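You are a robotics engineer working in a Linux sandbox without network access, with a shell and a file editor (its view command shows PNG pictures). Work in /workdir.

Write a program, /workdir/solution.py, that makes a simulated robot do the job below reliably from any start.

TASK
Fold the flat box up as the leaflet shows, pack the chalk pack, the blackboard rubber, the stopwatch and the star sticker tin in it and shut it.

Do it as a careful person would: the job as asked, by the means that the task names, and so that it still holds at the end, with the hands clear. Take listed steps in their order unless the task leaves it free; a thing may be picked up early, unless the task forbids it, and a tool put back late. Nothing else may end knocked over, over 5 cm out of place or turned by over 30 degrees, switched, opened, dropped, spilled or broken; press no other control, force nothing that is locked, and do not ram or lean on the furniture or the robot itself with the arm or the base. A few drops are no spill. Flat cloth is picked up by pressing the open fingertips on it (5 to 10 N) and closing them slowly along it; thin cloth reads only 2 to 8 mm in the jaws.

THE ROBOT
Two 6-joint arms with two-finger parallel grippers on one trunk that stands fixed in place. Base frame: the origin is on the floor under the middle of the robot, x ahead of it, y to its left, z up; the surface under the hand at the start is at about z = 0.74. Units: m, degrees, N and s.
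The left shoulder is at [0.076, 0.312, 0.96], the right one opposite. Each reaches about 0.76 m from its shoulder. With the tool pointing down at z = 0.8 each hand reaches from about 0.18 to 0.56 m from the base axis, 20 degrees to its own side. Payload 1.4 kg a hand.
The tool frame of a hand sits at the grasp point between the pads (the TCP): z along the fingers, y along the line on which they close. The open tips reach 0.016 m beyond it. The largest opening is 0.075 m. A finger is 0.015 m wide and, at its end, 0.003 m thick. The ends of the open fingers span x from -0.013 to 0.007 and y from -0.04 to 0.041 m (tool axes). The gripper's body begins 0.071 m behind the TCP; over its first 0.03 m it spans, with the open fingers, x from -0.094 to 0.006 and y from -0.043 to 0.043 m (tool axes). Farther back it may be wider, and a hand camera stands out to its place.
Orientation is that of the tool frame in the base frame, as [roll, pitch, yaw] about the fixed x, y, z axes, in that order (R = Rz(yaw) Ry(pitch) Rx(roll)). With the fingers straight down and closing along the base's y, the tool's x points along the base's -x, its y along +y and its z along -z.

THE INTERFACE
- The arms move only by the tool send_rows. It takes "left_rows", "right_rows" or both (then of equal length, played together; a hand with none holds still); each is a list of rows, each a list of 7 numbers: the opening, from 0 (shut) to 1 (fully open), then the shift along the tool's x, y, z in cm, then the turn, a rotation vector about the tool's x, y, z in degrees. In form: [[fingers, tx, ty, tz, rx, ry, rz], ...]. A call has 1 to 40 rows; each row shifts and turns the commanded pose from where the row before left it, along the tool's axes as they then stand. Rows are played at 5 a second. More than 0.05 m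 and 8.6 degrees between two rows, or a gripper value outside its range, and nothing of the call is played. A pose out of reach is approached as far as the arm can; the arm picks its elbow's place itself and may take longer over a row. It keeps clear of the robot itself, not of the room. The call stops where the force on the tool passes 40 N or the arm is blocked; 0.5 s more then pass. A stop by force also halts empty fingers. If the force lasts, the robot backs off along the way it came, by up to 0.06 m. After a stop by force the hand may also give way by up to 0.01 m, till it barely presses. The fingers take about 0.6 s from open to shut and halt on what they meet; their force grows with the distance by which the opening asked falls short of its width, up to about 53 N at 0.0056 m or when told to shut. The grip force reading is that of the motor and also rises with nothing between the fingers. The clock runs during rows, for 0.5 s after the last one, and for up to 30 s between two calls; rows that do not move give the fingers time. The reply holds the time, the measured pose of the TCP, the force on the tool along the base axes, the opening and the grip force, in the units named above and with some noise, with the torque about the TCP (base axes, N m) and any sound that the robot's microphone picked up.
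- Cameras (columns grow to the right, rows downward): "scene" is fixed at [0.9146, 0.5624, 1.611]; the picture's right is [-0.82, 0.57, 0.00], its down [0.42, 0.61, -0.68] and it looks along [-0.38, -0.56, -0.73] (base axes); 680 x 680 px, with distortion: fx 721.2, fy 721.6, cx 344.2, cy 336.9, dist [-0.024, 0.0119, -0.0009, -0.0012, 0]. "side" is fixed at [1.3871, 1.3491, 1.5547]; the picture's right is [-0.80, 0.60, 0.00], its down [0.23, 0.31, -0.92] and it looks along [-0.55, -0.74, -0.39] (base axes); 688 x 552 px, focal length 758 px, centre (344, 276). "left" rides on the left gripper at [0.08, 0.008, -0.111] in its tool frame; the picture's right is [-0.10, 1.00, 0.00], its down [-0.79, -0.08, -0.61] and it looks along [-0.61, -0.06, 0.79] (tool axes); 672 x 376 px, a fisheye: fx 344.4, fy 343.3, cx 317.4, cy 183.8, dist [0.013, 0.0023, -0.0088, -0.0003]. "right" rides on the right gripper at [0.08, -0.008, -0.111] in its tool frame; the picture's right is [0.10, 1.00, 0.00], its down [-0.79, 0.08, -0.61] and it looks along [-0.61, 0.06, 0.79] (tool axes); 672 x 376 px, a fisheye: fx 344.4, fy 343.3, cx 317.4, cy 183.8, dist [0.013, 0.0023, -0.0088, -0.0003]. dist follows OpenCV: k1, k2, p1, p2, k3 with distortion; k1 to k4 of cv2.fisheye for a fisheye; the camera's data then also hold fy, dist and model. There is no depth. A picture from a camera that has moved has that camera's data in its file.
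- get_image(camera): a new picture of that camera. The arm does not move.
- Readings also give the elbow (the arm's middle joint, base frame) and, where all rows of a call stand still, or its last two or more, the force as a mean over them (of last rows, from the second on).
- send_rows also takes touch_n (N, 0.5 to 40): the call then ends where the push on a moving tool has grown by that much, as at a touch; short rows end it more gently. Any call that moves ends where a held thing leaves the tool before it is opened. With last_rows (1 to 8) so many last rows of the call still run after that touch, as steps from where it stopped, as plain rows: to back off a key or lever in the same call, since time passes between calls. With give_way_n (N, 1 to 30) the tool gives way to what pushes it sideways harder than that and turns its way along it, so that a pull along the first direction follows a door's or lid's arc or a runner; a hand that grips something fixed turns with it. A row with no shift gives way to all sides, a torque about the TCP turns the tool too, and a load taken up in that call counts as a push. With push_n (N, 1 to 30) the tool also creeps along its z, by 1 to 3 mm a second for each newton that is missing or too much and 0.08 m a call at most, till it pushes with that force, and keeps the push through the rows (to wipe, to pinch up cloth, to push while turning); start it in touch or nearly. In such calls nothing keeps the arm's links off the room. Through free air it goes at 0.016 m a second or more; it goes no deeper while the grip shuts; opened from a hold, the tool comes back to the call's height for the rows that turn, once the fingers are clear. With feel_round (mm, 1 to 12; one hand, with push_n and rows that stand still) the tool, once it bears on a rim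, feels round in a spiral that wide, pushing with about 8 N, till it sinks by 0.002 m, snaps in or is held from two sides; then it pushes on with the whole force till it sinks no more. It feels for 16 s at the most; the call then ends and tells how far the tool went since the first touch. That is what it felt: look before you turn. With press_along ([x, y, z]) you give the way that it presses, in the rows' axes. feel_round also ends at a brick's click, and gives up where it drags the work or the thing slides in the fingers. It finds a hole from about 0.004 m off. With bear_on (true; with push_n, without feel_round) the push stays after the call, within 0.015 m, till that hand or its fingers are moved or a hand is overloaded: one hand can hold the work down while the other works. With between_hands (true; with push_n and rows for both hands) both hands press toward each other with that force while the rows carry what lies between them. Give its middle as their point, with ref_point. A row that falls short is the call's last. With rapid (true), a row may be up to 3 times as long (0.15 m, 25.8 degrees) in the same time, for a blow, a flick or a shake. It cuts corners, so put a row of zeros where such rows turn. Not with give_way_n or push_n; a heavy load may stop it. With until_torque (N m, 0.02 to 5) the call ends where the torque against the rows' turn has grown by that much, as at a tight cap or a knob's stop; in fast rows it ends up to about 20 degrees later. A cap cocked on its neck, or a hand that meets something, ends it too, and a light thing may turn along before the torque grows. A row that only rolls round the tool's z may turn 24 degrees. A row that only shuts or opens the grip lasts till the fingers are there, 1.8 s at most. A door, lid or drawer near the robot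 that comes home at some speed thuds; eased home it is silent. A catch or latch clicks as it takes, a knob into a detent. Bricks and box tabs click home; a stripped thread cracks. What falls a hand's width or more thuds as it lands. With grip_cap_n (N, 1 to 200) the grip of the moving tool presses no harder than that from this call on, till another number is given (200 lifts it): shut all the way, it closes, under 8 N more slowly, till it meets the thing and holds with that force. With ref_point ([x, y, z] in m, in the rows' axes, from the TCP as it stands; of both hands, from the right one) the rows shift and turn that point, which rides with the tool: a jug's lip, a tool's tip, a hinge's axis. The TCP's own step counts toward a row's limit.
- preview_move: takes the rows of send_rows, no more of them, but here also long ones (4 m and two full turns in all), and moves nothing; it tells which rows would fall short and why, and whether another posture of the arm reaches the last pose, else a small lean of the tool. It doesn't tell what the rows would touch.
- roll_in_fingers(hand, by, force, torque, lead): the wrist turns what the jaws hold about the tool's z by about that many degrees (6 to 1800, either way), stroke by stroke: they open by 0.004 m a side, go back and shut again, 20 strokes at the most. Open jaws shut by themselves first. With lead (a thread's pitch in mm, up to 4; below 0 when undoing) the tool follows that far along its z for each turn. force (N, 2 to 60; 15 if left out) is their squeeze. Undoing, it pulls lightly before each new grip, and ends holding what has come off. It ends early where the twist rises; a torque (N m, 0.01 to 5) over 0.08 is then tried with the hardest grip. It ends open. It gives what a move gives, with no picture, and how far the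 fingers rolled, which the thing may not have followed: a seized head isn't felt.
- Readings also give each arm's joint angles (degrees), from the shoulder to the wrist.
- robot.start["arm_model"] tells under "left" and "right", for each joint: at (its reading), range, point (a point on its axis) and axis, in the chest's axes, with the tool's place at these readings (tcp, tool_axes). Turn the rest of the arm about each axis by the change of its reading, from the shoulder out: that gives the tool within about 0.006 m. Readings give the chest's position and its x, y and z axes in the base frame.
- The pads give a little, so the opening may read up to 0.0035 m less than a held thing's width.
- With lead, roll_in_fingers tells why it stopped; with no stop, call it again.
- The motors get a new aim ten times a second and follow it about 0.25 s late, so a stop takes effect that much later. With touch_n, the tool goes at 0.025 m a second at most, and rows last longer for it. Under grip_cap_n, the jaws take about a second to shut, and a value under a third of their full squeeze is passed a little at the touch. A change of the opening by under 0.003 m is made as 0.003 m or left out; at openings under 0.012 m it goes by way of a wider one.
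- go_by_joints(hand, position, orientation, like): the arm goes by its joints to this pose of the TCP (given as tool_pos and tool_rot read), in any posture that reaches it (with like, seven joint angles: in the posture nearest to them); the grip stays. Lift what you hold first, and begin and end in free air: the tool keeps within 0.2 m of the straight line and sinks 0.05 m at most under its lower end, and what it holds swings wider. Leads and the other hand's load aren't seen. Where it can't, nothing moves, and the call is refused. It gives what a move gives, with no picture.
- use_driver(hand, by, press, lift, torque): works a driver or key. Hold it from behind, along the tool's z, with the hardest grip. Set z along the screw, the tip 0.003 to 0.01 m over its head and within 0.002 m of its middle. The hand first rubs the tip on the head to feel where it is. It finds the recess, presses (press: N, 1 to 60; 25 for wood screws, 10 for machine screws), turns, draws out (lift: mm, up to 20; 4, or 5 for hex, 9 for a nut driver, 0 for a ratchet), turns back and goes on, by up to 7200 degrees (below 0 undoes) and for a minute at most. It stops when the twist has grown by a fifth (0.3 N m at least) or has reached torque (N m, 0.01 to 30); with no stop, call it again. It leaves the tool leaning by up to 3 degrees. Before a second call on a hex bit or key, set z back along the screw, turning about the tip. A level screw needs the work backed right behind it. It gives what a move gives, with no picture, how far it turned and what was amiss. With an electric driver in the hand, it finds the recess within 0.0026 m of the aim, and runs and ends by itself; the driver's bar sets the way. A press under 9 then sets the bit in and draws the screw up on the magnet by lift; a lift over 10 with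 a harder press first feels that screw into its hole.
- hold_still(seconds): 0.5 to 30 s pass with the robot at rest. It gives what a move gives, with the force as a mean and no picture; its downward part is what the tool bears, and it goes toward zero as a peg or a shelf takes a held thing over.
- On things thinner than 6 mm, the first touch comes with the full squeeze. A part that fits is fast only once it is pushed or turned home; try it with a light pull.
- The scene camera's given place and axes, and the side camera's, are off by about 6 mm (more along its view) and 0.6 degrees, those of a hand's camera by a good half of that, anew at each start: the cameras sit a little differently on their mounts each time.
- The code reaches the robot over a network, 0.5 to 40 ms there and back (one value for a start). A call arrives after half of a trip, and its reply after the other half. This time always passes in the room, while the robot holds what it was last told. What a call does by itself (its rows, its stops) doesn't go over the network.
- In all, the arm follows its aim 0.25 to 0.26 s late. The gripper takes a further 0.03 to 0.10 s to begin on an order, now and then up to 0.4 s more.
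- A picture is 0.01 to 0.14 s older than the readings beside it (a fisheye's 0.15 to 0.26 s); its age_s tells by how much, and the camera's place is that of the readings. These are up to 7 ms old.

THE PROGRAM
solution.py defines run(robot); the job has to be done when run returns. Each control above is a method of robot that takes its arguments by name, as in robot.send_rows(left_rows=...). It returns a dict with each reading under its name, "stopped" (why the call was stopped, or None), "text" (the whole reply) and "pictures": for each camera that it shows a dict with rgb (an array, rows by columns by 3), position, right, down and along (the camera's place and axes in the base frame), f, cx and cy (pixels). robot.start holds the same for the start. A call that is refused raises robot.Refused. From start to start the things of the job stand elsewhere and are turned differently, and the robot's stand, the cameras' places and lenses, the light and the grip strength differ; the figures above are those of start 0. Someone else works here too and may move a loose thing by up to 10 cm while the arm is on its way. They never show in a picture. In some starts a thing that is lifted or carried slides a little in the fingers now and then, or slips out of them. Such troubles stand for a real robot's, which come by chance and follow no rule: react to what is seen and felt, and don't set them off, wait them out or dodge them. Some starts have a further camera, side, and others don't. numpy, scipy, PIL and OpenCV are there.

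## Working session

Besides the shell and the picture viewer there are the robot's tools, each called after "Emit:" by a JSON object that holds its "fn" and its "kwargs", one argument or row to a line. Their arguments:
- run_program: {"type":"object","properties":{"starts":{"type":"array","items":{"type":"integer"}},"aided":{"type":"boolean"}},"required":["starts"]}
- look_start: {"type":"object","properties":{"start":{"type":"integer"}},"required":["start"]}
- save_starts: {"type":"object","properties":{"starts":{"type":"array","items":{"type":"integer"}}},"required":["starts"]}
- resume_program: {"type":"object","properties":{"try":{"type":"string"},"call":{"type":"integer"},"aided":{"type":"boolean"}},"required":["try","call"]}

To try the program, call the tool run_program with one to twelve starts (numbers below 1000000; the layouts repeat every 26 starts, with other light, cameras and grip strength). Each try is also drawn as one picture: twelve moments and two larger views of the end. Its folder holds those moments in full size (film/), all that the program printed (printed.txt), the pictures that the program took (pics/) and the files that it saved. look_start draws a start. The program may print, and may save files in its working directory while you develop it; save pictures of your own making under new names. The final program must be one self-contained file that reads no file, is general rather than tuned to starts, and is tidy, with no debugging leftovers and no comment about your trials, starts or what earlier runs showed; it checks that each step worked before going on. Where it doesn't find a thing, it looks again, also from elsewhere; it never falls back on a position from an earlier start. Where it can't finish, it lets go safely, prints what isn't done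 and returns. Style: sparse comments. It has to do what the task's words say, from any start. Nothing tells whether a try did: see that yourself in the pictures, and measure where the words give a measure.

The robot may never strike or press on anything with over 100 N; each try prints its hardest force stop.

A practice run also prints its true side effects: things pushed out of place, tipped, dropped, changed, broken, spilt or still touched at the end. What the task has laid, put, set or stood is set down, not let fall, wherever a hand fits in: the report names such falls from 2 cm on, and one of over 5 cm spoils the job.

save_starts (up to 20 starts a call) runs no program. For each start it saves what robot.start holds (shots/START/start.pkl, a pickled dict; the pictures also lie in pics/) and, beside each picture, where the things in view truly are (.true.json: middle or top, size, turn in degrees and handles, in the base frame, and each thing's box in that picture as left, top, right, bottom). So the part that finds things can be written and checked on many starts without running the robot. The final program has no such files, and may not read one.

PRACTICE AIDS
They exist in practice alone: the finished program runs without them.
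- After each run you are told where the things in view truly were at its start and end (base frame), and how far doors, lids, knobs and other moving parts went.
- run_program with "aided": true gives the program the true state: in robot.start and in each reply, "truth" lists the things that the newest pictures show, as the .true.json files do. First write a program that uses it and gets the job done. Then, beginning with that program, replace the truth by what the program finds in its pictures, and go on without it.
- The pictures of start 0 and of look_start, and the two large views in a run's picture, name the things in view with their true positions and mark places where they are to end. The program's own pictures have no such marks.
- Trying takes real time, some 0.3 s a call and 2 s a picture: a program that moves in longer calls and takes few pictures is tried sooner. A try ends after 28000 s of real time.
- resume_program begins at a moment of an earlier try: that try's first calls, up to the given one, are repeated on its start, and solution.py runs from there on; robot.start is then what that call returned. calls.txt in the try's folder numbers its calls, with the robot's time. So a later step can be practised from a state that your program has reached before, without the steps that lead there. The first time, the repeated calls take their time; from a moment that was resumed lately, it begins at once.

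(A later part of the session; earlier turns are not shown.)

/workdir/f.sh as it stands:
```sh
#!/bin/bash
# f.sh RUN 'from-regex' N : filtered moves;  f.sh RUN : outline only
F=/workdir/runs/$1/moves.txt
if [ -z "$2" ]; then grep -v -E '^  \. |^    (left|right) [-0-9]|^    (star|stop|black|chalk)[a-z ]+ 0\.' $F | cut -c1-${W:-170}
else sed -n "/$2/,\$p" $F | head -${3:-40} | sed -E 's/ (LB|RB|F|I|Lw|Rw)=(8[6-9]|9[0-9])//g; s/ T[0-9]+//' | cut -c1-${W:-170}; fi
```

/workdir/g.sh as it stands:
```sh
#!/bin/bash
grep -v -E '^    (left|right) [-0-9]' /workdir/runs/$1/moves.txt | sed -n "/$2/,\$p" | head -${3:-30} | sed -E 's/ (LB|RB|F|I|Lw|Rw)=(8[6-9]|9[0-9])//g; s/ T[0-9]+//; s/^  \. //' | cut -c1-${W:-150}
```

Emit:
{"fn": "run_program", "kwargs": {
  "starts": [41,42,43,47,49,51,44,33],
  "aided": true
}}

```text
start 41: the program ran to its end; ended at 1694 s after 1293 calls; force stops 1, the hardest at 40 N; side effects: none; picture: runs/088_start41/film.png
truly, at the start (base frame, m): flat box middle [0.372, -0.145, 0.741], turned -139.0 degrees; chalk pack middle [0.554, 0.128, 0.754], turned -7.0 degrees; flat box inside top [0.373, -0.146, 0.743], turned -139.0 degrees; blackboard rubber middle [0.54, 0.036, 0.754], turned -14.0 degrees; stopwatch middle [0.666, 0.109, 0.753], turned 0.0 degrees; star sticker tin middle [0.648, 0.016, 0.753], turned -25.0 degrees; flat box front wall middle [0.299, -0.061, 0.741], turned to -0.0 degrees (shut 90.0, open 0.0); flat box wall top middle [0.281, -0.039, 0.741], turned to -0.0 degrees (shut 90.0, open 0.0); flat box right side middle [0.276, -0.227, 0.741], turned to 0.0 degrees (shut 90.0, open 0.0); flat box right front ear middle [0.203, -0.142, 0.741], turned to -0.0 degrees (shut 90.0, open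 0.0); flat box inner wall middle [0.263, -0.019, 0.741], turned to -0.0 degrees (shut 90.0, open 0.0); flat box back wall middle [0.444, -0.229, 0.741], turned to -0.0 degrees (shut 90.0, open 0.0); flat box left side middle [0.467, -0.063, 0.741], turned to 0.0 degrees (shut 90.0, open 0.0); flat box left front ear middle [0.394, 0.023, 0.741], turned to -0.0 degrees (shut 90.0, open 0.0); flat box right back ear middle [0.348, -0.311, 0.741], turned to 0.0 degrees (shut 90.0, open 0.0); flat box left back ear middle [0.539, -0.147, 0.741], turned to 0.0 degrees (shut 90.0, open 0.0)
truly, at the end (base frame, m): flat box middle [0.349, -0.098, 0.741], turned -118.0 degrees; chalk pack middle [0.338, -0.055, 0.753], turned -117.0 degrees; flat box inside top [0.35, -0.099, 0.743], turned -118.0 degrees; blackboard rubber middle [0.393, -0.087, 0.753], turned -118.0 degrees; stopwatch middle [0.306, -0.136, 0.752], turned -13.0 degrees; star sticker tin middle [0.362, -0.17, 0.752], turned -65.0 degrees; flat box right back ear middle [0.388, -0.202, 0.766], turned to 90.0 degrees (shut 90.0, open 0.0); flat box right side middle [0.302, -0.188, 0.766], turned to 89.5 degrees (shut 90.0, open 0.0); flat box right lid wing middle [0.305, -0.186, 0.768], turned to 87.8 degrees (shut 90.0, open 0.0); leaflet middle [0.65, -0.492, 0.873], turned -140.0 degrees; flat box back wall middle [0.425, -0.138, 0.766], turned to 90.5 degrees (shut 90.0, open 0.0); flat box lid middle [0.353, -0.1, 0.787], turned to 92.2 degrees (shut 90.0, open 0.0); flat box right front ear middle [0.241, -0.124, 0.766], turned to 89.6 degrees (shut 90.0, open 0.0); flat box wall top middle [0.275, -0.059, 0.791], turned to 80.9 degrees (shut 90.0, open 0.0); flat box left back ear middle [0.457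, -0.071, 0.766], turned to 90.2 degrees (shut 90.0, open 0.0); flat box lid flap middle [0.286, -0.065, 0.763], turned to 103.3 degrees (shut 90.0, open 0.0)
truly, parts that move: flat box front wall turns from 90 (shut) to 0 (open) degrees: -0 at the start, -1.6 to 90.6 on the way, 89.5 at the end; flat box wall top turns from 90 (shut) to 0 (open) degrees: -0 at the start, -0.1 to 98.5 on the way, 80.9 at the end; flat box right side turns from 90 (shut) to 0 (open) degrees: 0 at the start, 0 to 147.3 on the way, 89.5 at the end; flat box right front ear turns from 90 (shut) to 0 (open) degrees: -0 at the start, -30.6 to 139.5 on the way, 89.6 at the end; flat box inner wall turns from 90 (shut) to 0 (open) degrees: -0 at the start, -0 to 110.6 on the way, 98.2 at the end; flat box back wall turns from 90 (shut) to 0 (open) degrees: -0 at the start, -2.2 to 90.5 on the way, 90.5 at the end; flat box left side turns from 90 (shut) to 0 (open) degrees: 0 at the start, 0 to 160.5 on the way, 90 at the end; flat box left front ear turns from 90 (shut) to 0 (open) degrees: -0 at the start, -77.5 to 139.9 on the way, 89.6 at the end
The box is folded, packed and shut.
real s 2363 cpu 223 s lb:d rs:c rfe:c! lfe:! lbe:c fw:ccc!!! bw:c rw:c t:c lw:c sst:c ps:! sl:s

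start 42: the program ran to its end; ended at 1630 s after 1137 calls; force stops 0; side effects: none; picture: runs/088_start42/film.png
truly, at the start (base frame, m): flat box middle [0.405, -0.112, 0.741], turned -146.0 degrees; chalk pack middle [0.544, 0.218, 0.754], turned 2.0 degrees; flat box inside top [0.406, -0.114, 0.743], turned -146.0 degrees; blackboard rubber middle [0.545, 0.125, 0.754], turned -5.0 degrees; stopwatch middle [0.658, 0.217, 0.753], turned 9.0 degrees; star sticker tin middle [0.655, 0.123, 0.753], turned -16.0 degrees; flat box right front ear middle [0.238, -0.09, 0.741], turned to -0.0 degrees (shut 90.0, open 0.0); flat box front wall middle [0.343, -0.02, 0.741], turned to -0.0 degrees (shut 90.0, open 0.0); flat box right side middle [0.301, -0.183, 0.741], turned to 0.0 degrees (shut 90.0, open 0.0); flat box wall top middle [0.327, 0.003, 0.741], turned to -0.0 degrees (shut 90.0, open 0.0); flat box inner wall middle [0.312, 0.026, 0.741], turned to -0.0 degrees (shut 90.0, open 0.0); flat box right back ear middle [0.363, -0.275, 0.741], turned to 0.0 degrees (shut 90.0, open 0.0); flat box back wall middle [0.468, -0.205, 0.741], turned to -0.0 degrees (shut 90.0, open 0.0); flat box left front ear middle [0.447, 0.051, 0.741], turned to -0.0 degrees (shut 90.0, open 0.0); flat box left side middle [0.51, -0.042, 0.741], turned to 0.0 degrees (shut 90.0, open 0.0); flat box left back ear middle [0.572, -0.133, 0.741], turned to 0.0 degrees (shut 90.0, open 0.0)
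truly, at the end (base frame, m): flat box middle [0.339, -0.097, 0.741], turned -121.0 degrees; chalk pack middle [0.331, -0.052, 0.753], turned -120.0 degrees; flat box inside top [0.341, -0.098, 0.743], turned -121.0 degrees; blackboard rubber middle [0.39, -0.079, 0.753], turned -120.0 degrees; stopwatch middle [0.293, -0.13, 0.752], turned -12.0 degrees; star sticker tin middle [0.344, -0.16, 0.752], turned -94.0 degrees; flat box right back ear middle [0.373, -0.203, 0.766], turned to 90.0 degrees (shut 90.0, open 0.0); flat box right side middle [0.288, -0.185, 0.766], turned to 89.5 degrees (shut 90.0, open 0.0); flat box right lid wing middle [0.292, -0.183, 0.768], turned to 87.9 degrees (shut 90.0, open 0.0); leaflet middle [0.659, -0.495, 0.873], turned -142.0 degrees; flat box back wall middle [0.414, -0.141, 0.766], turned to 90.5 degrees (shut 90.0, open 0.0); flat box lid middle [0.343, -0.1, 0.787], turned to 92.2 degrees (shut 90.0, open 0.0); flat box right front ear middle [0.231, -0.117, 0.766], turned to 89.6 degrees (shut 90.0, open 0.0); flat box wall top middle [0.267, -0.055, 0.791], turned to 83.4 degrees (shut 90.0, open 0.0); flat box left back ear middle [0.449, -0.076, 0.766], turned to 90.0 degrees (shut 90.0, open 0.0); desk things tray middle [0.595, 0.168, 0.746], turned -1.0 degrees
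truly, parts that move: flat box right front ear turns from 90 (shut) to 0 (open) degrees: -0 at the start, -32.2 to 140 on the way, 89.6 at the end; flat box front wall turns from 90 (shut) to 0 (open) degrees: -0 at the start, -6.4 to 90.7 on the way, 89.5 at the end; flat box right side turns from 90 (shut) to 0 (open) degrees: 0 at the start, 0 to 147.6 on the way, 89.5 at the end; flat box wall top turns from 90 (shut) to 0 (open) degrees: -0 at the start, -0.1 to 98.6 on the way, 83.4 at the end; flat box inner wall turns from 90 (shut) to 0 (open) degrees: -0 at the start, -0 to 107.9 on the way, 95.7 at the end; flat box right back ear turns from 90 (shut) to 0 (open) degrees: 0 at the start, -32.2 to 152.6 on the way, 90 at the end; flat box back wall turns from 90 (shut) to 0 (open) degrees: -0 at the start, -0 to 90.5 on the way, 90.5 at the end; flat box left front ear turns from 90 (shut) to 0 (open) degrees: -0 at the start, -76 to 140.2 on the way, 89.6 at the end
The box is folded, packed and shut.
real s 2263 cpu 208  lb:d rs:c rfe:c lfe:! rbe:! lbe:c fw:c bw:c rw:c t:c lw:c sst:cs! sl:s

start 43: the program ran to its end; ended at 1514 s after 1097 calls; force stops 0; side effects: none; picture: runs/088_start43/film.png
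truly, at the start (base frame, m): flat box middle [0.364, -0.149, 0.741], turned -119.0 degrees; chalk pack middle [0.55, 0.078, 0.754], turned 56.0 degrees; flat box inside top [0.365, -0.15, 0.743], turned -119.0 degrees; blackboard rubber middle [0.626, 0.024, 0.754], turned 49.0 degrees; stopwatch middle [0.617, 0.17, 0.753], turned 63.0 degrees; star sticker tin middle [0.692, 0.112, 0.753], turned 38.0 degrees; flat box front wall middle [0.267, -0.095, 0.741], turned to -0.0 degrees (shut 90.0, open 0.0); flat box wall top middle [0.242, -0.081, 0.741], turned to -0.0 degrees (shut 90.0, open 0.0); flat box inner wall middle [0.218, -0.068, 0.741], turned to -0.0 degrees (shut 90.0, open 0.0); flat box left front ear middle [0.327, 0.016, 0.741], turned to -0.0 degrees (shut 90.0, open 0.0); flat box left side middle [0.425, -0.039, 0.741], turned to 0.0 degrees (shut 90.0, open 0.0); flat box right front ear middle [0.204, -0.204, 0.741], turned to -0.0 degrees (shut 90.0, open 0.0); flat box right side middle [0.303, -0.259, 0.741], turned to 0.0 degrees (shut 90.0, open 0.0); flat box back wall middle [0.461, -0.203, 0.741], turned to -0.0 degrees (shut 90.0, open 0.0); flat box left back ear middle [0.522, -0.092, 0.741], turned to 0.0 degrees (shut 90.0, open 0.0); flat box right back ear middle [0.4, -0.313, 0.741], turned to 0.0 degrees (shut 90.0, open 0.0)
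truly, at the end (base frame, m): flat box middle [0.347, -0.093, 0.741], turned -121.0 degrees; chalk pack middle [0.334, -0.057, 0.753], turned 60.0 degrees; flat box inside top [0.348, -0.094, 0.743], turned -121.0 degrees; blackboard rubber middle [0.392, -0.088, 0.753], turned 60.0 degrees; stopwatch middle [0.293, -0.12, 0.752], turned 56.0 degrees; star sticker tin middle [0.351, -0.159, 0.752], turned -67.0 degrees; flat box right back ear middle [0.38, -0.2, 0.766], turned to 90.6 degrees (shut 90.0, open 0.0); flat box right side middle [0.294, -0.18, 0.766], turned to 90.0 degrees (shut 90.0, open 0.0); flat box right lid wing middle [0.298, -0.178, 0.768], turned to 87.9 degrees (shut 90.0, open 0.0); flat box back wall middle [0.421, -0.138, 0.766], turned to 90.5 degrees (shut 90.0, open 0.0); flat box lid middle [0.351, -0.096, 0.787], turned to 92.2 degrees (shut 90.0, open 0.0); flat box right front ear middle [0.238, -0.112, 0.766], turned to 89.6 degrees (shut 90.0, open 0.0); leaflet middle [0.709, -0.537, 0.873], turned -136.0 degrees; flat box wall top middle [0.275, -0.05, 0.791], turned to 82.3 degrees (shut 90.0, open 0.0); flat box left back ear middle [0.456, -0.073, 0.766], turned to 90.2 degrees (shut 90.0, open 0.0); flat box lid flap middle [0.286, -0.057, 0.763], turned to 103.3 degrees (shut 90.0, open 0.0)
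truly, parts that move: flat box front wall turns from 90 (shut) to 0 (open) degrees: -0 at the start, -1.3 to 90.6 on the way, 89.5 at the end; flat box wall top turns from 90 (shut) to 0 (open) degrees: -0 at the start, -0.1 to 98.4 on the way, 82.3 at the end; flat box inner wall turns from 90 (shut) to 0 (open) degrees: -0 at the start, -0 to 110.3 on the way, 96.8 at the end; flat box left front ear turns from 90 (shut) to 0 (open) degrees: -0 at the start, -76.7 to 139.6 on the way, 89.6 at the end; flat box left side turns from 90 (shut) to 0 (open) degrees: 0 at the start, 0 to 160.2 on the way, 90 at the end; flat box right front ear turns from 90 (shut) to 0 (open) degrees: -0 at the start, -55.6 to 138.4 on the way, 89.6 at the end; flat box right side turns from 90 (shut) to 0 (open) degrees: 0 at the start, 0 to 153.8 on the way, 90 at the end; flat box back wall turns from 90 (shut) to 0 (open) degrees: -0 at the start, -1.7 to 90.5 on the way, 90.5 at the end
The box is folded, packed and shut.
real s 2137 cpu 179 s lb:d rfe:c! lfe:! fw:c bw:c t:c lw:c sst:c br:s! sl:s

start 47: the program ran to its end; ended at 695 s after 441 calls; force stops 4, the hardest at 40 N; side effects: none; picture: runs/088_start47/film.png
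truly, at the start (base frame, m): flat box middle [0.382, -0.114, 0.741], turned -128.0 degrees; chalk pack middle [0.654, 0.284, 0.754], turned -44.0 degrees; flat box inside top [0.383, -0.115, 0.743], turned -128.0 degrees; blackboard rubber middle [0.587, 0.219, 0.754], turned -51.0 degrees; stopwatch middle [0.732, 0.202, 0.753], turned -37.0 degrees; star sticker tin middle [0.661, 0.138, 0.753], turned -62.0 degrees; flat box front wall middle [0.294, -0.046, 0.741], turned to -0.0 degrees (shut 90.0, open 0.0); flat box wall top middle [0.272, -0.029, 0.741], turned to -0.0 degrees (shut 90.0, open 0.0); flat box inner wall middle [0.25, -0.013, 0.741], turned to -0.0 degrees (shut 90.0, open 0.0); flat box right front ear middle [0.216, -0.145, 0.741], turned to -0.0 degrees (shut 90.0, open 0.0); flat box right side middle [0.305, -0.214, 0.741], turned to 0.0 degrees (shut 90.0, open 0.0); flat box left front ear middle [0.37, 0.054, 0.741], turned to -0.0 degrees (shut 90.0, open 0.0); flat box left side middle [0.459, -0.015, 0.741], turned to 0.0 degrees (shut 90.0, open 0.0); flat box back wall middle [0.47, -0.182, 0.741], turned to -0.0 degrees (shut 90.0, open 0.0); flat box right back ear middle [0.393, -0.282, 0.741], turned to 0.0 degrees (shut 90.0, open 0.0); flat box left back ear middle [0.547, -0.082, 0.741], turned to 0.0 degrees (shut 90.0, open 0.0)
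truly, at the end (base frame, m): flat box middle [0.387, -0.131, 0.742], turned -129.0 degrees; chalk pack middle [0.654, 0.284, 0.754], turned -44.0 degrees; flat box inside top [0.388, -0.132, 0.743], turned -129.0 degrees; blackboard rubber middle [0.587, 0.219, 0.754], turned -51.0 degrees; stopwatch middle [0.732, 0.202, 0.753], turned -37.0 degrees; star sticker tin middle [0.661, 0.138, 0.753], turned -62.0 degrees; flat box right back ear middle [0.404, -0.286, 0.766], turned to -16.2 degrees (shut 90.0, open 0.0); flat box right lid wing middle [0.487, -0.359, 0.745], turned to 0.1 degrees (shut 90.0, open 0.0); flat box right side middle [0.323, -0.211, 0.766], turned to 88.1 degrees (shut 90.0, open 0.0); flat box back wall middle [0.474, -0.201, 0.743], turned to 2.4 degrees (shut 90.0, open 0.0); flat box lid middle [0.557, -0.267, 0.745], turned to -1.6 degrees (shut 90.0, open 0.0); flat box right front ear middle [0.231, -0.148, 0.766], turned to -16.2 degrees (shut 90.0, open 0.0); flat box lid flap middle [0.636, -0.33, 0.746], turned to 0.6 degrees (shut 90.0, open 0.0); desk things tray middle [0.654, 0.213, 0.746], turned -47.0 degrees; flat box front wall middle [0.3, -0.062, 0.742], turned to -0.0 degrees (shut 90.0, open 0.0); flat box left front ear middle [0.383, 0.031, 0.764], turned to -44.0 degrees (shut 90.0, open 0.0)
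truly, parts that move: flat box front wall turns from 90 (shut) to 0 (open) degrees: -0 at the start, -0.2 to 1 on the way, -0 at the end; flat box wall top turns from 90 (shut) to 0 (open) degrees: -0 at the start, -0.2 to 0.2 on the way, 0.1 at the end; flat box inner wall turns from 90 (shut) to 0 (open) degrees: -0 at the start, -0.1 to 0.1 on the way, 0.1 at the end; flat box right front ear turns from 90 (shut) to 0 (open) degrees: -0 at the start, -33.2 to -0 on the way, -16.2 at the end; flat box right side turns from 90 (shut) to 0 (open) degrees: 0 at the start, 0 to 147.9 on the way, 88.1 at the end; flat box left front ear turns from 90 (shut) to 0 (open) degrees: -0 at the start, -77 to 1 on the way, -44 at the end; flat box left side turns from 90 (shut) to 0 (open) degrees: 0 at the start, 0 to 160.3 on the way, 83.6 at the end; flat box back wall turns from 90 (shut) to 0 (open) degrees: -0 at the start, -0 to 19.7 on the way, 2.4 at the end
Stuck at: folding up the left side. Not done: folding its walls, folding its lid, packing it, shutting it.
real s 939 cpu 135  lb:dd!! ls:!!!

start 49: the program ran to its end; ended at 1490 s after 1059 calls; force stops 0; side effects: none; picture: runs/088_start49/film.png
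truly, at the start (base frame, m): flat box middle [0.4, -0.201, 0.741], turned -106.0 degrees; chalk pack middle [0.541, 0.167, 0.754], turned 39.0 degrees; flat box inside top [0.401, -0.202, 0.743], turned -106.0 degrees; blackboard rubber middle [0.597, 0.093, 0.754], turned 32.0 degrees; stopwatch middle [0.632, 0.235, 0.753], turned 46.0 degrees; star sticker tin middle [0.687, 0.157, 0.753], turned 21.0 degrees; flat box front wall middle [0.293, -0.171, 0.741], turned to -0.0 degrees (shut 90.0, open 0.0); flat box wall top middle [0.266, -0.163, 0.741], turned to -0.0 degrees (shut 90.0, open 0.0); flat box inner wall middle [0.24, -0.156, 0.741], turned to -0.0 degrees (shut 90.0, open 0.0); flat box left front ear middle [0.326, -0.049, 0.741], turned to -0.0 degrees (shut 90.0, open 0.0); flat box left side middle [0.434, -0.08, 0.741], turned to 0.0 degrees (shut 90.0, open 0.0); flat box right front ear middle [0.257, -0.292, 0.741], turned to -0.0 degrees (shut 90.0, open 0.0); flat box right side middle [0.365, -0.323, 0.741], turned to 0.0 degrees (shut 90.0, open 0.0); flat box back wall middle [0.507, -0.232, 0.741], turned to -0.0 degrees (shut 90.0, open 0.0); flat box left back ear middle [0.541, -0.111, 0.741], turned to 0.0 degrees (shut 90.0, open 0.0); flat box right back ear middle [0.472, -0.353, 0.741], turned to 0.0 degrees (shut 90.0, open 0.0)
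truly, at the end (base frame, m): flat box middle [0.341, -0.102, 0.741], turned -118.0 degrees; chalk pack middle [0.336, -0.057, 0.753], turned -116.0 degrees; flat box inside top [0.343, -0.103, 0.743], turned -118.0 degrees; blackboard rubber middle [0.39, -0.085, 0.753], turned -118.0 degrees; stopwatch middle [0.295, -0.131, 0.752], turned 63.0 degrees; star sticker tin middle [0.347, -0.17, 0.752], turned -51.0 degrees; flat box right back ear middle [0.38, -0.206, 0.766], turned to 90.0 degrees (shut 90.0, open 0.0); flat box right side middle [0.294, -0.192, 0.766], turned to 90.3 degrees (shut 90.0, open 0.0); flat box right lid wing middle [0.298, -0.19, 0.768], turned to 87.9 degrees (shut 90.0, open 0.0); flat box back wall middle [0.418, -0.143, 0.766], turned to 90.5 degrees (shut 90.0, open 0.0); flat box lid middle [0.346, -0.104, 0.787], turned to 92.1 degrees (shut 90.0, open 0.0); flat box right front ear middle [0.234, -0.127, 0.766], turned to 89.6 degrees (shut 90.0, open 0.0); flat box wall top middle [0.268, -0.063, 0.791], turned to 83.7 degrees (shut 90.0, open 0.0); flat box lid flap middle [0.278, -0.069, 0.764], turned to 100.6 degrees (shut 90.0, open 0.0); flat box inner wall middle [0.271, -0.065, 0.767], turned to 95.4 degrees (shut 90.0, open 0.0); flat box left back ear middle [0.45, -0.076, 0.766], turned to 90.0 degrees (shut 90.0, open 0.0)
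truly, parts that move: flat box front wall turns from 90 (shut) to 0 (open) degrees: -0 at the start, -1.4 to 90.6 on the way, 89.4 at the end; flat box wall top turns from 90 (shut) to 0 (open) degrees: -0 at the start, -0.1 to 98.6 on the way, 83.7 at the end; flat box inner wall turns from 90 (shut) to 0 (open) degrees: -0 at the start, -0.1 to 99.4 on the way, 95.4 at the end; flat box left front ear turns from 90 (shut) to 0 (open) degrees: -0 at the start, -76.8 to 139.5 on the way, 89.6 at the end; flat box left side turns from 90 (shut) to 0 (open) degrees: 0 at the start, 0 to 160.3 on the way, 90.1 at the end; flat box right front ear turns from 90 (shut) to 0 (open) degrees: -0 at the start, -47.8 to 139.2 on the way, 89.6 at the end; flat box right side turns from 90 (shut) to 0 (open) degrees: 0 at the start, 0 to 151.5 on the way, 90.3 at the end; flat box back wall turns from 90 (shut) to 0 (open) degrees: -0 at the start, -1.1 to 90.5 on the way, 90.5 at the end
The box is folded, packed and shut.
real s 2039 cpu 184  lb:d rs:c rfe:c! lfe:! bw:c t:c lw:c sst:cs! sl:s

start 51: the program ran to its end; ended at 1667 s after 1176 calls; force stops 0; side effects: none; picture: runs/088_start51/film.png
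truly, at the start (base frame, m): flat box middle [0.382, -0.203, 0.741], turned -166.0 degrees; chalk pack middle [0.623, 0.113, 0.754], turned -126.0 degrees; flat box inside top [0.382, -0.204, 0.743], turned -166.0 degrees; blackboard rubber middle [0.549, 0.17, 0.754], turned -133.0 degrees; stopwatch middle [0.552, 0.024, 0.753], turned -119.0 degrees; star sticker tin middle [0.479, 0.085, 0.753], turned -144.0 degrees; flat box right front ear middle [0.232, -0.125, 0.741], turned to -0.0 degrees (shut 90.0, open 0.0); flat box right side middle [0.26, -0.234, 0.741], turned to 0.0 degrees (shut 90.0, open 0.0); flat box inner wall middle [0.341, -0.041, 0.741], turned to -0.0 degrees (shut 90.0, open 0.0); flat box front wall middle [0.355, -0.095, 0.741], turned to -0.0 degrees (shut 90.0, open 0.0); flat box wall top middle [0.348, -0.068, 0.741], turned to -0.0 degrees (shut 90.0, open 0.0); flat box right back ear middle [0.287, -0.341, 0.741], turned to 0.0 degrees (shut 90.0, open 0.0); flat box back wall middle [0.409, -0.311, 0.741], turned to -0.0 degrees (shut 90.0, open 0.0); desk things tray middle [0.553, 0.103, 0.746], turned -129.0 degrees; flat box left front ear middle [0.477, -0.063, 0.741], turned to -0.0 degrees (shut 90.0, open 0.0); flat box left side middle [0.504, -0.172, 0.741], turned to 0.0 degrees (shut 90.0, open 0.0)
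truly, at the end (base frame, m): flat box middle [0.345, -0.104, 0.741], turned -119.0 degrees; chalk pack middle [0.341, -0.06, 0.753], turned 61.0 degrees; flat box inside top [0.347, -0.105, 0.743], turned -119.0 degrees; blackboard rubber middle [0.395, -0.099, 0.753], turned 61.0 degrees; stopwatch middle [0.302, -0.138, 0.752], turned 151.0 degrees; star sticker tin middle [0.357, -0.173, 0.752], turned 110.0 degrees; flat box right back ear middle [0.382, -0.209, 0.766], turned to 90.0 degrees (shut 90.0, open 0.0); flat box right side middle [0.296, -0.193, 0.766], turned to 90.0 degrees (shut 90.0, open 0.0); flat box right lid wing middle [0.3, -0.191, 0.768], turned to 87.9 degrees (shut 90.0, open 0.0); flat box back wall middle [0.421, -0.146, 0.766], turned to 90.5 degrees (shut 90.0, open 0.0); flat box lid middle [0.35, -0.106, 0.787], turned to 92.2 degrees (shut 90.0, open 0.0); flat box right front ear middle [0.238, -0.127, 0.766], turned to 89.6 degrees (shut 90.0, open 0.0); flat box wall top middle [0.272, -0.064, 0.791], turned to 80.8 degrees (shut 90.0, open 0.0); flat box lid flap middle [0.283, -0.069, 0.763], turned to 102.2 degrees (shut 90.0, open 0.0); flat box inner wall middle [0.276, -0.065, 0.768], turned to 98.2 degrees (shut 90.0, open 0.0); flat box front wall middle [0.27, -0.062, 0.766], turned to 89.5 degrees (shut 90.0, open 0.0)
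truly, parts that move: flat box right front ear turns from 90 (shut) to 0 (open) degrees: -0 at the start, -65.2 to 139.4 on the way, 89.6 at the end; flat box right side turns from 90 (shut) to 0 (open) degrees: 0 at the start, 0 to 156.7 on the way, 90 at the end; flat box inner wall turns from 90 (shut) to 0 (open) degrees: -0 at the start, -0.1 to 110.3 on the way, 98.2 at the end; flat box front wall turns from 90 (shut) to 0 (open) degrees: -0 at the start, -2.4 to 90.6 on the way, 89.5 at the end; flat box wall top turns from 90 (shut) to 0 (open) degrees: -0 at the start, -0.2 to 98.5 on the way, 80.8 at the end; flat box right back ear turns from 90 (shut) to 0 (open) degrees: 0 at the start, -65.2 to 151.9 on the way, 90 at the end; flat box back wall turns from 90 (shut) to 0 (open) degrees: -0 at the start, -3.2 to 90.5 on the way, 90.5 at the end; flat box left front ear turns from 90 (shut) to 0 (open) degrees: -0 at the start, -76.9 to 139.6 on the way, 89.6 at the end
The box is folded, packed and shut.
real s 2327 cpu 219 s lb:ddd rfe:c! lfe:! lbe:c fw:c bw:c t:c ct:! lw:c sst:c sl:s

start 44: the program ran to its end; ended at 1575 s after 1076 calls; force stops 0; side effects: none; picture: runs/088_start44/film.png
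truly, at the start (base frame, m): flat box middle [0.328, 0.156, 0.741], turned -100.0 degrees; chalk pack middle [0.406, 0.564, 0.754], turned 15.0 degrees; flat box inside top [0.33, 0.156, 0.743], turned -100.0 degrees; blackboard rubber middle [0.427, 0.473, 0.754], turned 8.0 degrees; stopwatch middle [0.517, 0.587, 0.753], turned 22.0 degrees; star sticker tin middle [0.535, 0.494, 0.753], turned -3.0 degrees; flat box right side middle [0.306, 0.032, 0.741], turned to 0.0 degrees (shut 90.0, open 0.0); flat box right front ear middle [0.195, 0.052, 0.741], turned to -0.0 degrees (shut 90.0, open 0.0); flat box right back ear middle [0.415, 0.013, 0.741], turned to 0.0 degrees (shut 90.0, open 0.0); flat box front wall middle [0.219, 0.176, 0.741], turned to -0.0 degrees (shut 90.0, open 0.0); flat box wall top middle [0.191, 0.181, 0.741], turned to -0.0 degrees (shut 90.0, open 0.0); flat box inner wall middle [0.165, 0.186, 0.741], turned to -0.0 degrees (shut 90.0, open 0.0); flat box back wall middle [0.438, 0.137, 0.741], turned to -0.0 degrees (shut 90.0, open 0.0); flat box right lid wing middle [0.525, 0.003, 0.741], turned to 0.0 degrees (shut 90.0, open 0.0); flat box left side middle [0.351, 0.281, 0.741], turned to 0.0 degrees (shut 90.0, open 0.0); flat box left front ear middle [0.24, 0.3, 0.741], turned to -0.0 degrees (shut 90.0, open 0.0)
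truly, at the end (base frame, m): flat box middle [0.339, -0.098, 0.741], turned -119.0 degrees; chalk pack middle [0.334, -0.047, 0.753], turned -119.0 degrees; flat box inside top [0.34, -0.099, 0.743], turned -119.0 degrees; blackboard rubber middle [0.388, -0.082, 0.753], turned -119.0 degrees; stopwatch middle [0.292, -0.129, 0.752], turned -132.0 degrees; star sticker tin middle [0.344, -0.16, 0.752], turned -53.0 degrees; flat box right back ear middle [0.375, -0.203, 0.766], turned to 90.2 degrees (shut 90.0, open 0.0); flat box right lid wing middle [0.293, -0.184, 0.768], turned to 87.9 degrees (shut 90.0, open 0.0); flat box right side middle [0.289, -0.186, 0.766], turned to 90.1 degrees (shut 90.0, open 0.0); desk things tray middle [0.467, 0.527, 0.746], turned 12.0 degrees; flat box back wall middle [0.414, -0.14, 0.766], turned to 90.5 degrees (shut 90.0, open 0.0); flat box lid middle [0.343, -0.1, 0.787], turned to 92.2 degrees (shut 90.0, open 0.0); flat box right front ear middle [0.231, -0.12, 0.766], turned to 89.6 degrees (shut 90.0, open 0.0); flat box wall top middle [0.266, -0.057, 0.791], turned to 81.4 degrees (shut 90.0, open 0.0); flat box lid flap middle [0.276, -0.063, 0.763], turned to 103.3 degrees (shut 90.0, open 0.0); flat box inner wall middle [0.269, -0.059, 0.767], turned to 97.7 degrees (shut 90.0, open 0.0)
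truly, parts that move: flat box right side turns from 90 (shut) to 0 (open) degrees: 0 at the start, 0 to 149.2 on the way, 90.1 at the end; flat box right front ear turns from 90 (shut) to 0 (open) degrees: -0 at the start, -38.8 to 139.8 on the way, 89.6 at the end; flat box right back ear turns from 90 (shut) to 0 (open) degrees: 0 at the start, -38.7 to 152.3 on the way, 90.2 at the end; flat box front wall turns from 90 (shut) to 0 (open) degrees: -0 at the start, -2 to 90.6 on the way, 89.5 at the end; flat box wall top turns from 90 (shut) to 0 (open) degrees: -0 at the start, -0.1 to 98.4 on the way, 81.4 at the end; flat box inner wall turns from 90 (shut) to 0 (open) degrees: -0 at the start, -0.1 to 110.6 on the way, 97.7 at the end; flat box back wall turns from 90 (shut) to 0 (open) degrees: -0 at the start, -0.2 to 90.5 on the way, 90.5 at the end; flat box right lid wing turns from 90 (shut) to 0 (open) degrees: 0 at the start, -0.1 to 118.5 on the way, 87.9 at the end
The box is folded, packed and shut.
real s 2170 cpu 196  lb:ddd rfe:c lfe:! fw:c bw:c rw:c t:c ct:c lw:c sst:c

start 33: the program ran to its end; ended at 468 s after 375 calls; force stops 10, the hardest at 40 N; side effects: none; picture: runs/088_start33/film.png
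truly, at the start (base frame, m): flat box middle [0.325, -0.154, 0.741], turned -119.0 degrees; chalk pack middle [0.546, 0.146, 0.754], turned 79.0 degrees; flat box inside top [0.326, -0.155, 0.743], turned -119.0 degrees; blackboard rubber middle [0.637, 0.126, 0.754], turned 72.0 degrees; stopwatch middle [0.571, 0.256, 0.753], turned 86.0 degrees; star sticker tin middle [0.663, 0.233, 0.753], turned 61.0 degrees; flat box front wall middle [0.227, -0.1, 0.741], turned to -0.0 degrees (shut 90.0, open 0.0); flat box left side middle [0.385, -0.043, 0.741], turned to 0.0 degrees (shut 90.0, open 0.0); flat box wall top middle [0.203, -0.087, 0.741], turned to -0.0 degrees (shut 90.0, open 0.0); flat box left front ear middle [0.287, 0.011, 0.741], turned to -0.0 degrees (shut 90.0, open 0.0); flat box inner wall middle [0.179, -0.074, 0.741], turned to -0.0 degrees (shut 90.0, open 0.0); flat box back wall middle [0.422, -0.207, 0.741], turned to -0.0 degrees (shut 90.0, open 0.0); flat box left back ear middle [0.482, -0.097, 0.741], turned to 0.0 degrees (shut 90.0, open 0.0); flat box right side middle [0.264, -0.264, 0.741], turned to 0.0 degrees (shut 90.0, open 0.0); flat box right front ear middle [0.165, -0.21, 0.741], turned to -0.0 degrees (shut 90.0, open 0.0); flat box right back ear middle [0.361, -0.318, 0.741], turned to 0.0 degrees (shut 90.0, open 0.0)
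truly, at the end (base frame, m): flat box middle [0.438, -0.119, 0.742], turned -133.0 degrees; chalk pack middle [0.546, 0.146, 0.754], turned 79.0 degrees; flat box inside top [0.439, -0.12, 0.743], turned -133.0 degrees; blackboard rubber middle [0.637, 0.126, 0.754], turned 72.0 degrees; stopwatch middle [0.571, 0.256, 0.753], turned 86.0 degrees; star sticker tin middle [0.663, 0.233, 0.753], turned 61.0 degrees; flat box right back ear middle [0.435, -0.285, 0.751], turned to 0.7 degrees (shut 90.0, open 0.0); flat box right lid wing middle [0.521, -0.353, 0.746], turned to -0.1 degrees (shut 90.0, open 0.0); flat box right side middle [0.353, -0.21, 0.751], turned to 22.8 degrees (shut 90.0, open 0.0); flat box back wall middle [0.519, -0.194, 0.743], turned to 2.8 degrees (shut 90.0, open 0.0); flat box lid middle [0.597, -0.266, 0.746], turned to -1.5 degrees (shut 90.0, open 0.0); flat box right front ear middle [0.271, -0.134, 0.751], turned to -1.0 degrees (shut 90.0, open 0.0); flat box lid flap middle [0.672, -0.335, 0.748], turned to 1.2 degrees (shut 90.0, open 0.0); desk things tray middle [0.604, 0.185, 0.746], turned 76.0 degrees; flat box left front ear middle [0.439, 0.049, 0.752], turned to 0.4 degrees (shut 90.0, open 0.0); flat box front wall middle [0.356, -0.043, 0.742], turned to -0.3 degrees (shut 90.0, open 0.0)
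truly, parts that move: flat box front wall turns from 90 (shut) to 0 (open) degrees: -0 at the start, -0.3 to 0.9 on the way, -0.3 at the end; flat box left side turns from 90 (shut) to 0 (open) degrees: 0 at the start, 0 to 52.7 on the way, 25.1 at the end; flat box wall top turns from 90 (shut) to 0 (open) degrees: -0 at the start, -0.1 to 0.2 on the way, 0.1 at the end; flat box left front ear turns from 90 (shut) to 0 (open) degrees: -0 at the start, -0.6 to 1 on the way, 0.4 at the end; flat box inner wall turns from 90 (shut) to 0 (open) degrees: -0 at the start, -0 to 0.2 on the way, 0.1 at the end; flat box back wall turns from 90 (shut) to 0 (open) degrees: -0 at the start, -0.2 to 21.2 on the way, 2.8 at the end; flat box left back ear turns from 90 (shut) to 0 (open) degrees: 0 at the start, 0 to 0.6 on the way, 0.4 at the end; flat box right side turns from 90 (shut) to 0 (open) degrees: 0 at the start, 0 to 47.4 on the way, 22.8 at the end
Stuck at: lifting the blank. Not done: folding its walls, folding its lid, packing it, shutting it.
real s 646 cpu 98  lb:dddd!!!!!
```

```bash
cd /workdir; ./f.sh 088_start33 | cut -c1-200 | head -60; echo; ./f.sh 088_start47 | cut -c1-200 | head -50
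```

```text
survey (312,-151,241) #84 t148 d(-4,13)-0
lifting the blank at (312,-151,241)
  look v3 s0.80 (380,-144,-131) #112 t190 d(-7,13)-0
    stopped in row 4 (left hand): the force on the tool passed its limit at 40 N (the readings are from after the stop); the commanded pose is now the measured one
  look v3 s0.74 (404,-120,-132) #143 t226 d(-4,7)+0 Ls=23/21 Rs=2/0
    stopped in row 5 (left hand): the force on the tool passed its limit at 40 N (the readings are from after the stop); the commanded pose is now the measured one
  look v3 s0.76 (420,-95,-132) #170 t260 d(-5,11)-0 Ls=20/20 Rs=4/3
  look v3 s0.81 (384,-159,-132) #193 t284 d(-8,11)-0 Ls=18/8
  look v3 s0.80 (384,-157,-132) #204 t296 d(-6,13)-0
    stopped in row 9 (left hand): the force on the tool passed its limit at 40 N (the readings are from after the stop); the commanded pose is now the measured one
  look v3 s0.74 (403,-145,-132) #229 t321 d(-4,8)+0 Ls=20/18 Rs=15/17
  look v3 s0.83 (389,-143,-132) #252 t343 d(-6,12)-0
    stopped in row 6 (left hand): the force on the tool passed its limit at 40 N (the readings are from after the stop); the commanded pose is now the measured one
  look v3 s0.72 (413,-124,-132) #281 t374 d(-4,10)+0 Ls=24/21 Rs=16/17
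  look v3 s0.79 (408,-124,-132) #292 t387 d(-8,13)-0
    the box has moved
  look v3 s0.79 (409,-123,-131) #305 t397 d(-7,13)-0
  look v3 s0.75 (391,-147,-133) #328 t418 d(-8,13)-1 Ls=19/8
  look v3 s0.76 (392,-146,-133) #339 t429 d(-6,13)-0 Ls=12/8
    stopped in row 10 (left hand): the force on the tool passed its limit at 40 N (the readings are from after the stop); the commanded pose is now the measured one
  look v3 s0.62 (422,-113,-133) #371 t464 d(-7,15)+0 Ls=23/25? Rs=21/23
Stuck at: lifting the blank. Not done: folding its walls, folding its lid, packing it, shutting it.
real s 646 cpu 98  lb:dddd!!!!!

survey (375,-108,233) #84 t139 d(0,9)-1
lifting the blank at (375,-108,233)
    stopped in row 8 (left hand): the force on the tool passed its limit at 40 N (the readings are from after the stop); the commanded pose is now the measured one
  look v5 s0.79 (411,-63,-127) #133 t210 d(3,12)-1 Ls=23/23 Rs=15/16
  look v3 s0.86 (387,-127,-128) #156 t235 d(0,8)-1
    stopped in row 7 (left hand): the force on the tool passed its limit at 40 N (the readings are from after the stop); the commanded pose is now the measured one
  look v3 s0.84 (431,-81,-128) #188 t275 d(2,8)-1 Ls=23/25? Rs=13/16
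  look v3 s0.84 (374,-133,-127) #211 t304 d(-3,9)-1
  look v3 s0.78 (386,-120,-127) #235 t339 d(1,11)-1 Ls=23/26 Rs=44/45
folding up the right side at (386,-120,233)
  look v3 s0.81 (385,-119,-127) #271 t400 d(0,12)-0 Rs=88/88 RF=-14/-16 RB=-32/-16
folding up the left side at (385,-119,233)
  look v3 s0.70 (386,-119,-127) #282 t414 d(1,10)-1 RB=-32/-16
  look v3 s0.72 (385,-119,-126) #316 t471 d(2,11)-1 Ls=81/83 LF=-42/-44 LB=-45/-44 RB=-32/-16
  look v3 s0.69 (385,-119,-127) #357 t545 d(3,11)-1 Ls=82/83 LF=-41/-44? LB=-45/-44 RB=-32/-16
  look v3 s0.71 (381,-120,-127) #393 t615 d(2,12)-1 Ls=81/84 LF=-40/-44 LB=-46/-44 RB=-32/-16
  look v3 s0.71 (379,-121,-128) #429 t678 d(2,13)-1 Ls=81/84 LF=-42/-44 LB=-45/-44 RB=-32/-16
Stuck at: folding up the left side. Not done: folding its walls, folding its lid, packing it, shutting it.
real s 939 cpu 135  lb:dd!! ls:!!!
```

```bash
cd /workdir && ./g.sh 088_start33 'lifting' 44 | cut -c1-190; echo; ./g.sh 088_start47 'lifting' 22 | cut -c1-190
```

```text
lifting the blank at (312,-151,241)
#91 d(-4,13)-0 |l (-124,-109,77) F(-2,-2,1) w0
#93 d(-4,13)-0 |r (125,229,78) F(1,-5,0) w0
#97 d(-4,13)-0 |l (-123,-115,4) F(-1,0,8) w0
#99 d(-4,13)-0 |l (-121,-115,4) F(2,5,8) w0
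#101 d(-4,13)-0 |l (-121,-115,4) F(2,5,9) w0 |r (127,227,1) F(-1,-1,6) w0
#103 d(-4,13)-0 |l (-121,-115,4) F(2,4,8) w0 |r (127,227,1) F(-1,5,9) w0
#105 d(-4,-2)+1 |l (-133,-111,-1) F(4,-11,10) w0 |r (130,218,0) F(1,-7,9) w0
#107 d(-5,1)+0 |l (-141,-93,71) F(-1,-2,-3) w0 |r (126,233,70) F(0,-1,-2) w0
  look v3 s0.80 (380,-144,-131) #112 t190 d(-7,13)-0
#114 d(-7,13)-0 |l (-130,37,77) F(3,-12,0) w0
#116 d(-7,13)-0 |r (122,50,78) F(-2,4,-1) w75
#120 d(-7,12)-0 |l (-124,36,-2) F(2,-8,6) w0
#122 d(-7,12)-0 |l (-121,32,-8) F(1,-5,20) w0
#124 d(-9,11)-1 Ls=-0 Rs=0 |l (-123,32,-8) F(1,-6,20) w0 |r (145,47,1) F(6,3,0) w75
#126 d(-9,11)-1 tilt3 Ls=2 Rs=0 |l (-123,32,-8) F(0,-5,21) w0 |r (142,50,127) F(-4,3,0) w75
#128 d(-51,11)-1 tilt54 Ls=44 Rs=5 B=14 Lw=7 |l (-123,32,-5) F(0,-1,20) w0 |r (21,48,182) F(-2,3,0) w2
#130 d(-58,12)-0 tilt51 Rs=7 |l (-170,28,80) F(5,-16,-1) w0 |r (19,47,188) F(0,1,1) w2
#132 d(-56,12)-0 tilt49 Ls=23 Rs=9 |r (22,48,185) F(2,-1,0) w2 STOP 4 (left hand): the force on the tool passed i
    stopped in row 4 (left hand): the force on the tool passed its limit at 40 N (the readings are from after the stop); the commanded pose is now the
#134 d(-56,11)+0 tilt50 Rs=9 |l (-152,-23,19) F(-2,6,-2) w4 |r (23,48,185) F(0,0,0) w2 STOP 2 (left hand): the force on the tool passed i
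#136 d(-38,10)-0 Ls=21 Rs=0 |r (46,48,224) F(-1,-1,-4) w14
#138 d(-38,10)-0 Ls=21 Rs=0 |r (46,48,244) F(0,-1,-2) w14
  look v3 s0.74 (404,-120,-132) #143 t226 d(-4,7)+0 Ls=23/21 Rs=2/0
#145 d(-4,7)+0 |l (-132,14,85) F(-4,13,0) w0
#147 d(-4,7)+0 |r (147,23,79) F(-2,0,2) w75
#151 d(-5,6)+0 tilt2 Ls=10 |l (-127,17,4) F(1,-7,5) w0
#153 d(-5,6)+0 tilt6 Ls=6 |l (-129,16,-6) F(1,-3,18) w0
#155 d(-49,6)+0 tilt55 Ls=41 Rs=5 B=13 |l (-130,16,-2) F(1,-1,18) w0 |r (21,24,182) F(-4,1,0) w2
#157 d(-56,6)+1 tilt52 Ls=22 Rs=6 |l (-177,14,120) F(2,-10,-1) w0 |r (19,24,188) F(-1,0,1) w2
#159 d(-42,8)+1 tilt45 Ls=22 Rs=15 |r (39,24,169) F(2,1,0) w2 STOP 5 (left hand): the force on the tool passed i
    stopped in row 5 (left hand): the force on the tool passed its limit at 40 N (the readings are from after the stop); the commanded pose is now the
#161 d(-43,8)+1 tilt45 Ls=22 Rs=15 |l (-185,-29,102) F(2,-6,-3) w13 |r (38,25,170) F(0,0,0) w2 STOP 8 (left hand): the force on the tool passed i
#163 d(-34,7)+0 Ls=20 Rs=3 |r (61,24,207) F(-1,0,-3) w14
#165 d(-34,7)+0 Ls=20 Rs=3 |r (61,25,228) F(-3,1,0) w14
  look v3 s0.76 (420,-95,-132) #170 t260 d(-5,11)-0 Ls=20/20 Rs=4/3
#172 d(-5,11)-0 |l (-127,-105,85) F(-2,9,0) w0
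#174 d(-5,11)-0 |r (126,229,78) F(6,-7,0) w0
#178 d(-4,11)+0 Ls=10 |l (-127,-103,4) F(1,-1,4) w0
#180 d(-5,11)+0 tilt6 Ls=6 |l (-128,-103,-2) F(2,-4,5) w0
#182 d(-4,11)+0 Ls=0 |l (-128,-103,-2) F(0,-5,5) w0 |r (127,228,1) F(-3,2,8) w0
#184 d(-4,11)+0 Ls=-0 |l (-127,-103,-2) F(1,-5,6) w0 |r (127,228,1) F(-4,4,9) w0
#186 d(3,13)+0 Ls=0 |l (-112,-97,0) F(-2,-7,6) w0 |r (138,231,1) F(-7,2,10) w0
#188 d(3,13)+0 Ls=8 |l (-115,-94,78) F(-1,1,-1) w0 |r (144,230,69) F(-1,0,-3) w0

lifting the blank at (375,-108,233)
#91 d(0,9)-1 |l (-127,34,73) F(2,-13,0) w0
#93 d(0,9)-1 |r (124,51,75) F(0,1,0) w75
#97 d(0,9)-1 |l (-123,36,-2) F(0,-7,6) w0
#99 d(0,9)-1 |l (-123,34,-7) F(-1,5,20) w0
#101 d(0,9)-1 Ls=-0 Rs=-0 |l (-123,34,-7) F(0,3,20) w0 |r (147,49,0) F(11,-2,2) w75
#103 d(1,9)-1 tilt4 Ls=4 Rs=0 |l (-123,34,-7) F(-1,2,21) w0 |r (143,50,125) F(-6,4,1) w75
#105 d(-41,9)-2 tilt54 Ls=49 Rs=6 B=17 Lw=8 |l (-124,34,-5) F(0,0,20) w0 |r (24,48,179) F(-4,4,0) w2
#107 d(-49,10)-1 tilt51 Rs=7 B=5 |l (-173,34,92) F(2,-11,0) w0 |r (20,48,186) F(-1,1,0) w2
#109 d(-19,11)-1 tilt32 Rs=35 B=6 |r (71,50,125) F(2,-3,-2) w2 STOP 8 (left hand): the force on the tool passed i
    stopped in row 8 (left hand): the force on the tool passed its limit at 40 N (the readings are from after the stop); the commanded pose is now the
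#111 d(-20,11)-1 tilt32 Rs=35 B=6 |l (-186,34,89) F(-1,4,-1) w13 |r (69,49,126) F(0,1,1) w2 STOP 8 (left hand): the force on the tool passed i
#113 d(-55,14)-1 Ls=23 Rs=16 |r (86,48,167) F(-1,-1,-2) w14
#115 d(-55,14)-1 Ls=23 Rs=16 |r (86,50,187) F(-1,-1,-2) w14
#122 d(-55,14)-1 Ls=23 Rs=16 |l (-410,-353,211) F(-5,4,2) w13
#124 d(-55,14)-1 Rs=16 |r (139,89,206) F(-2,2,2) w14
#127 d(4,10)-1 Ls=23 Rs=16 |r (11,-63,152) F(6,-2,-2) w75
#131 d(3,12)-1 Ls=23 Rs=16 |l (-269,-154,132) F(5,-6,-1) w74
  look v5 s0.79 (411,-63,-127) #133 t210 d(3,12)-1 Ls=23/23 Rs=15/16
#135 d(3,12)-1 |r (70,229,78) F(9,-9,0) w0
#137 d(3,12)-1 |l (-125,-109,84) F(1,-9,0) w0
#141 d(2,11)-1 Ls=13 |l (-125,-110,4) F(1,-4,5) w0
```

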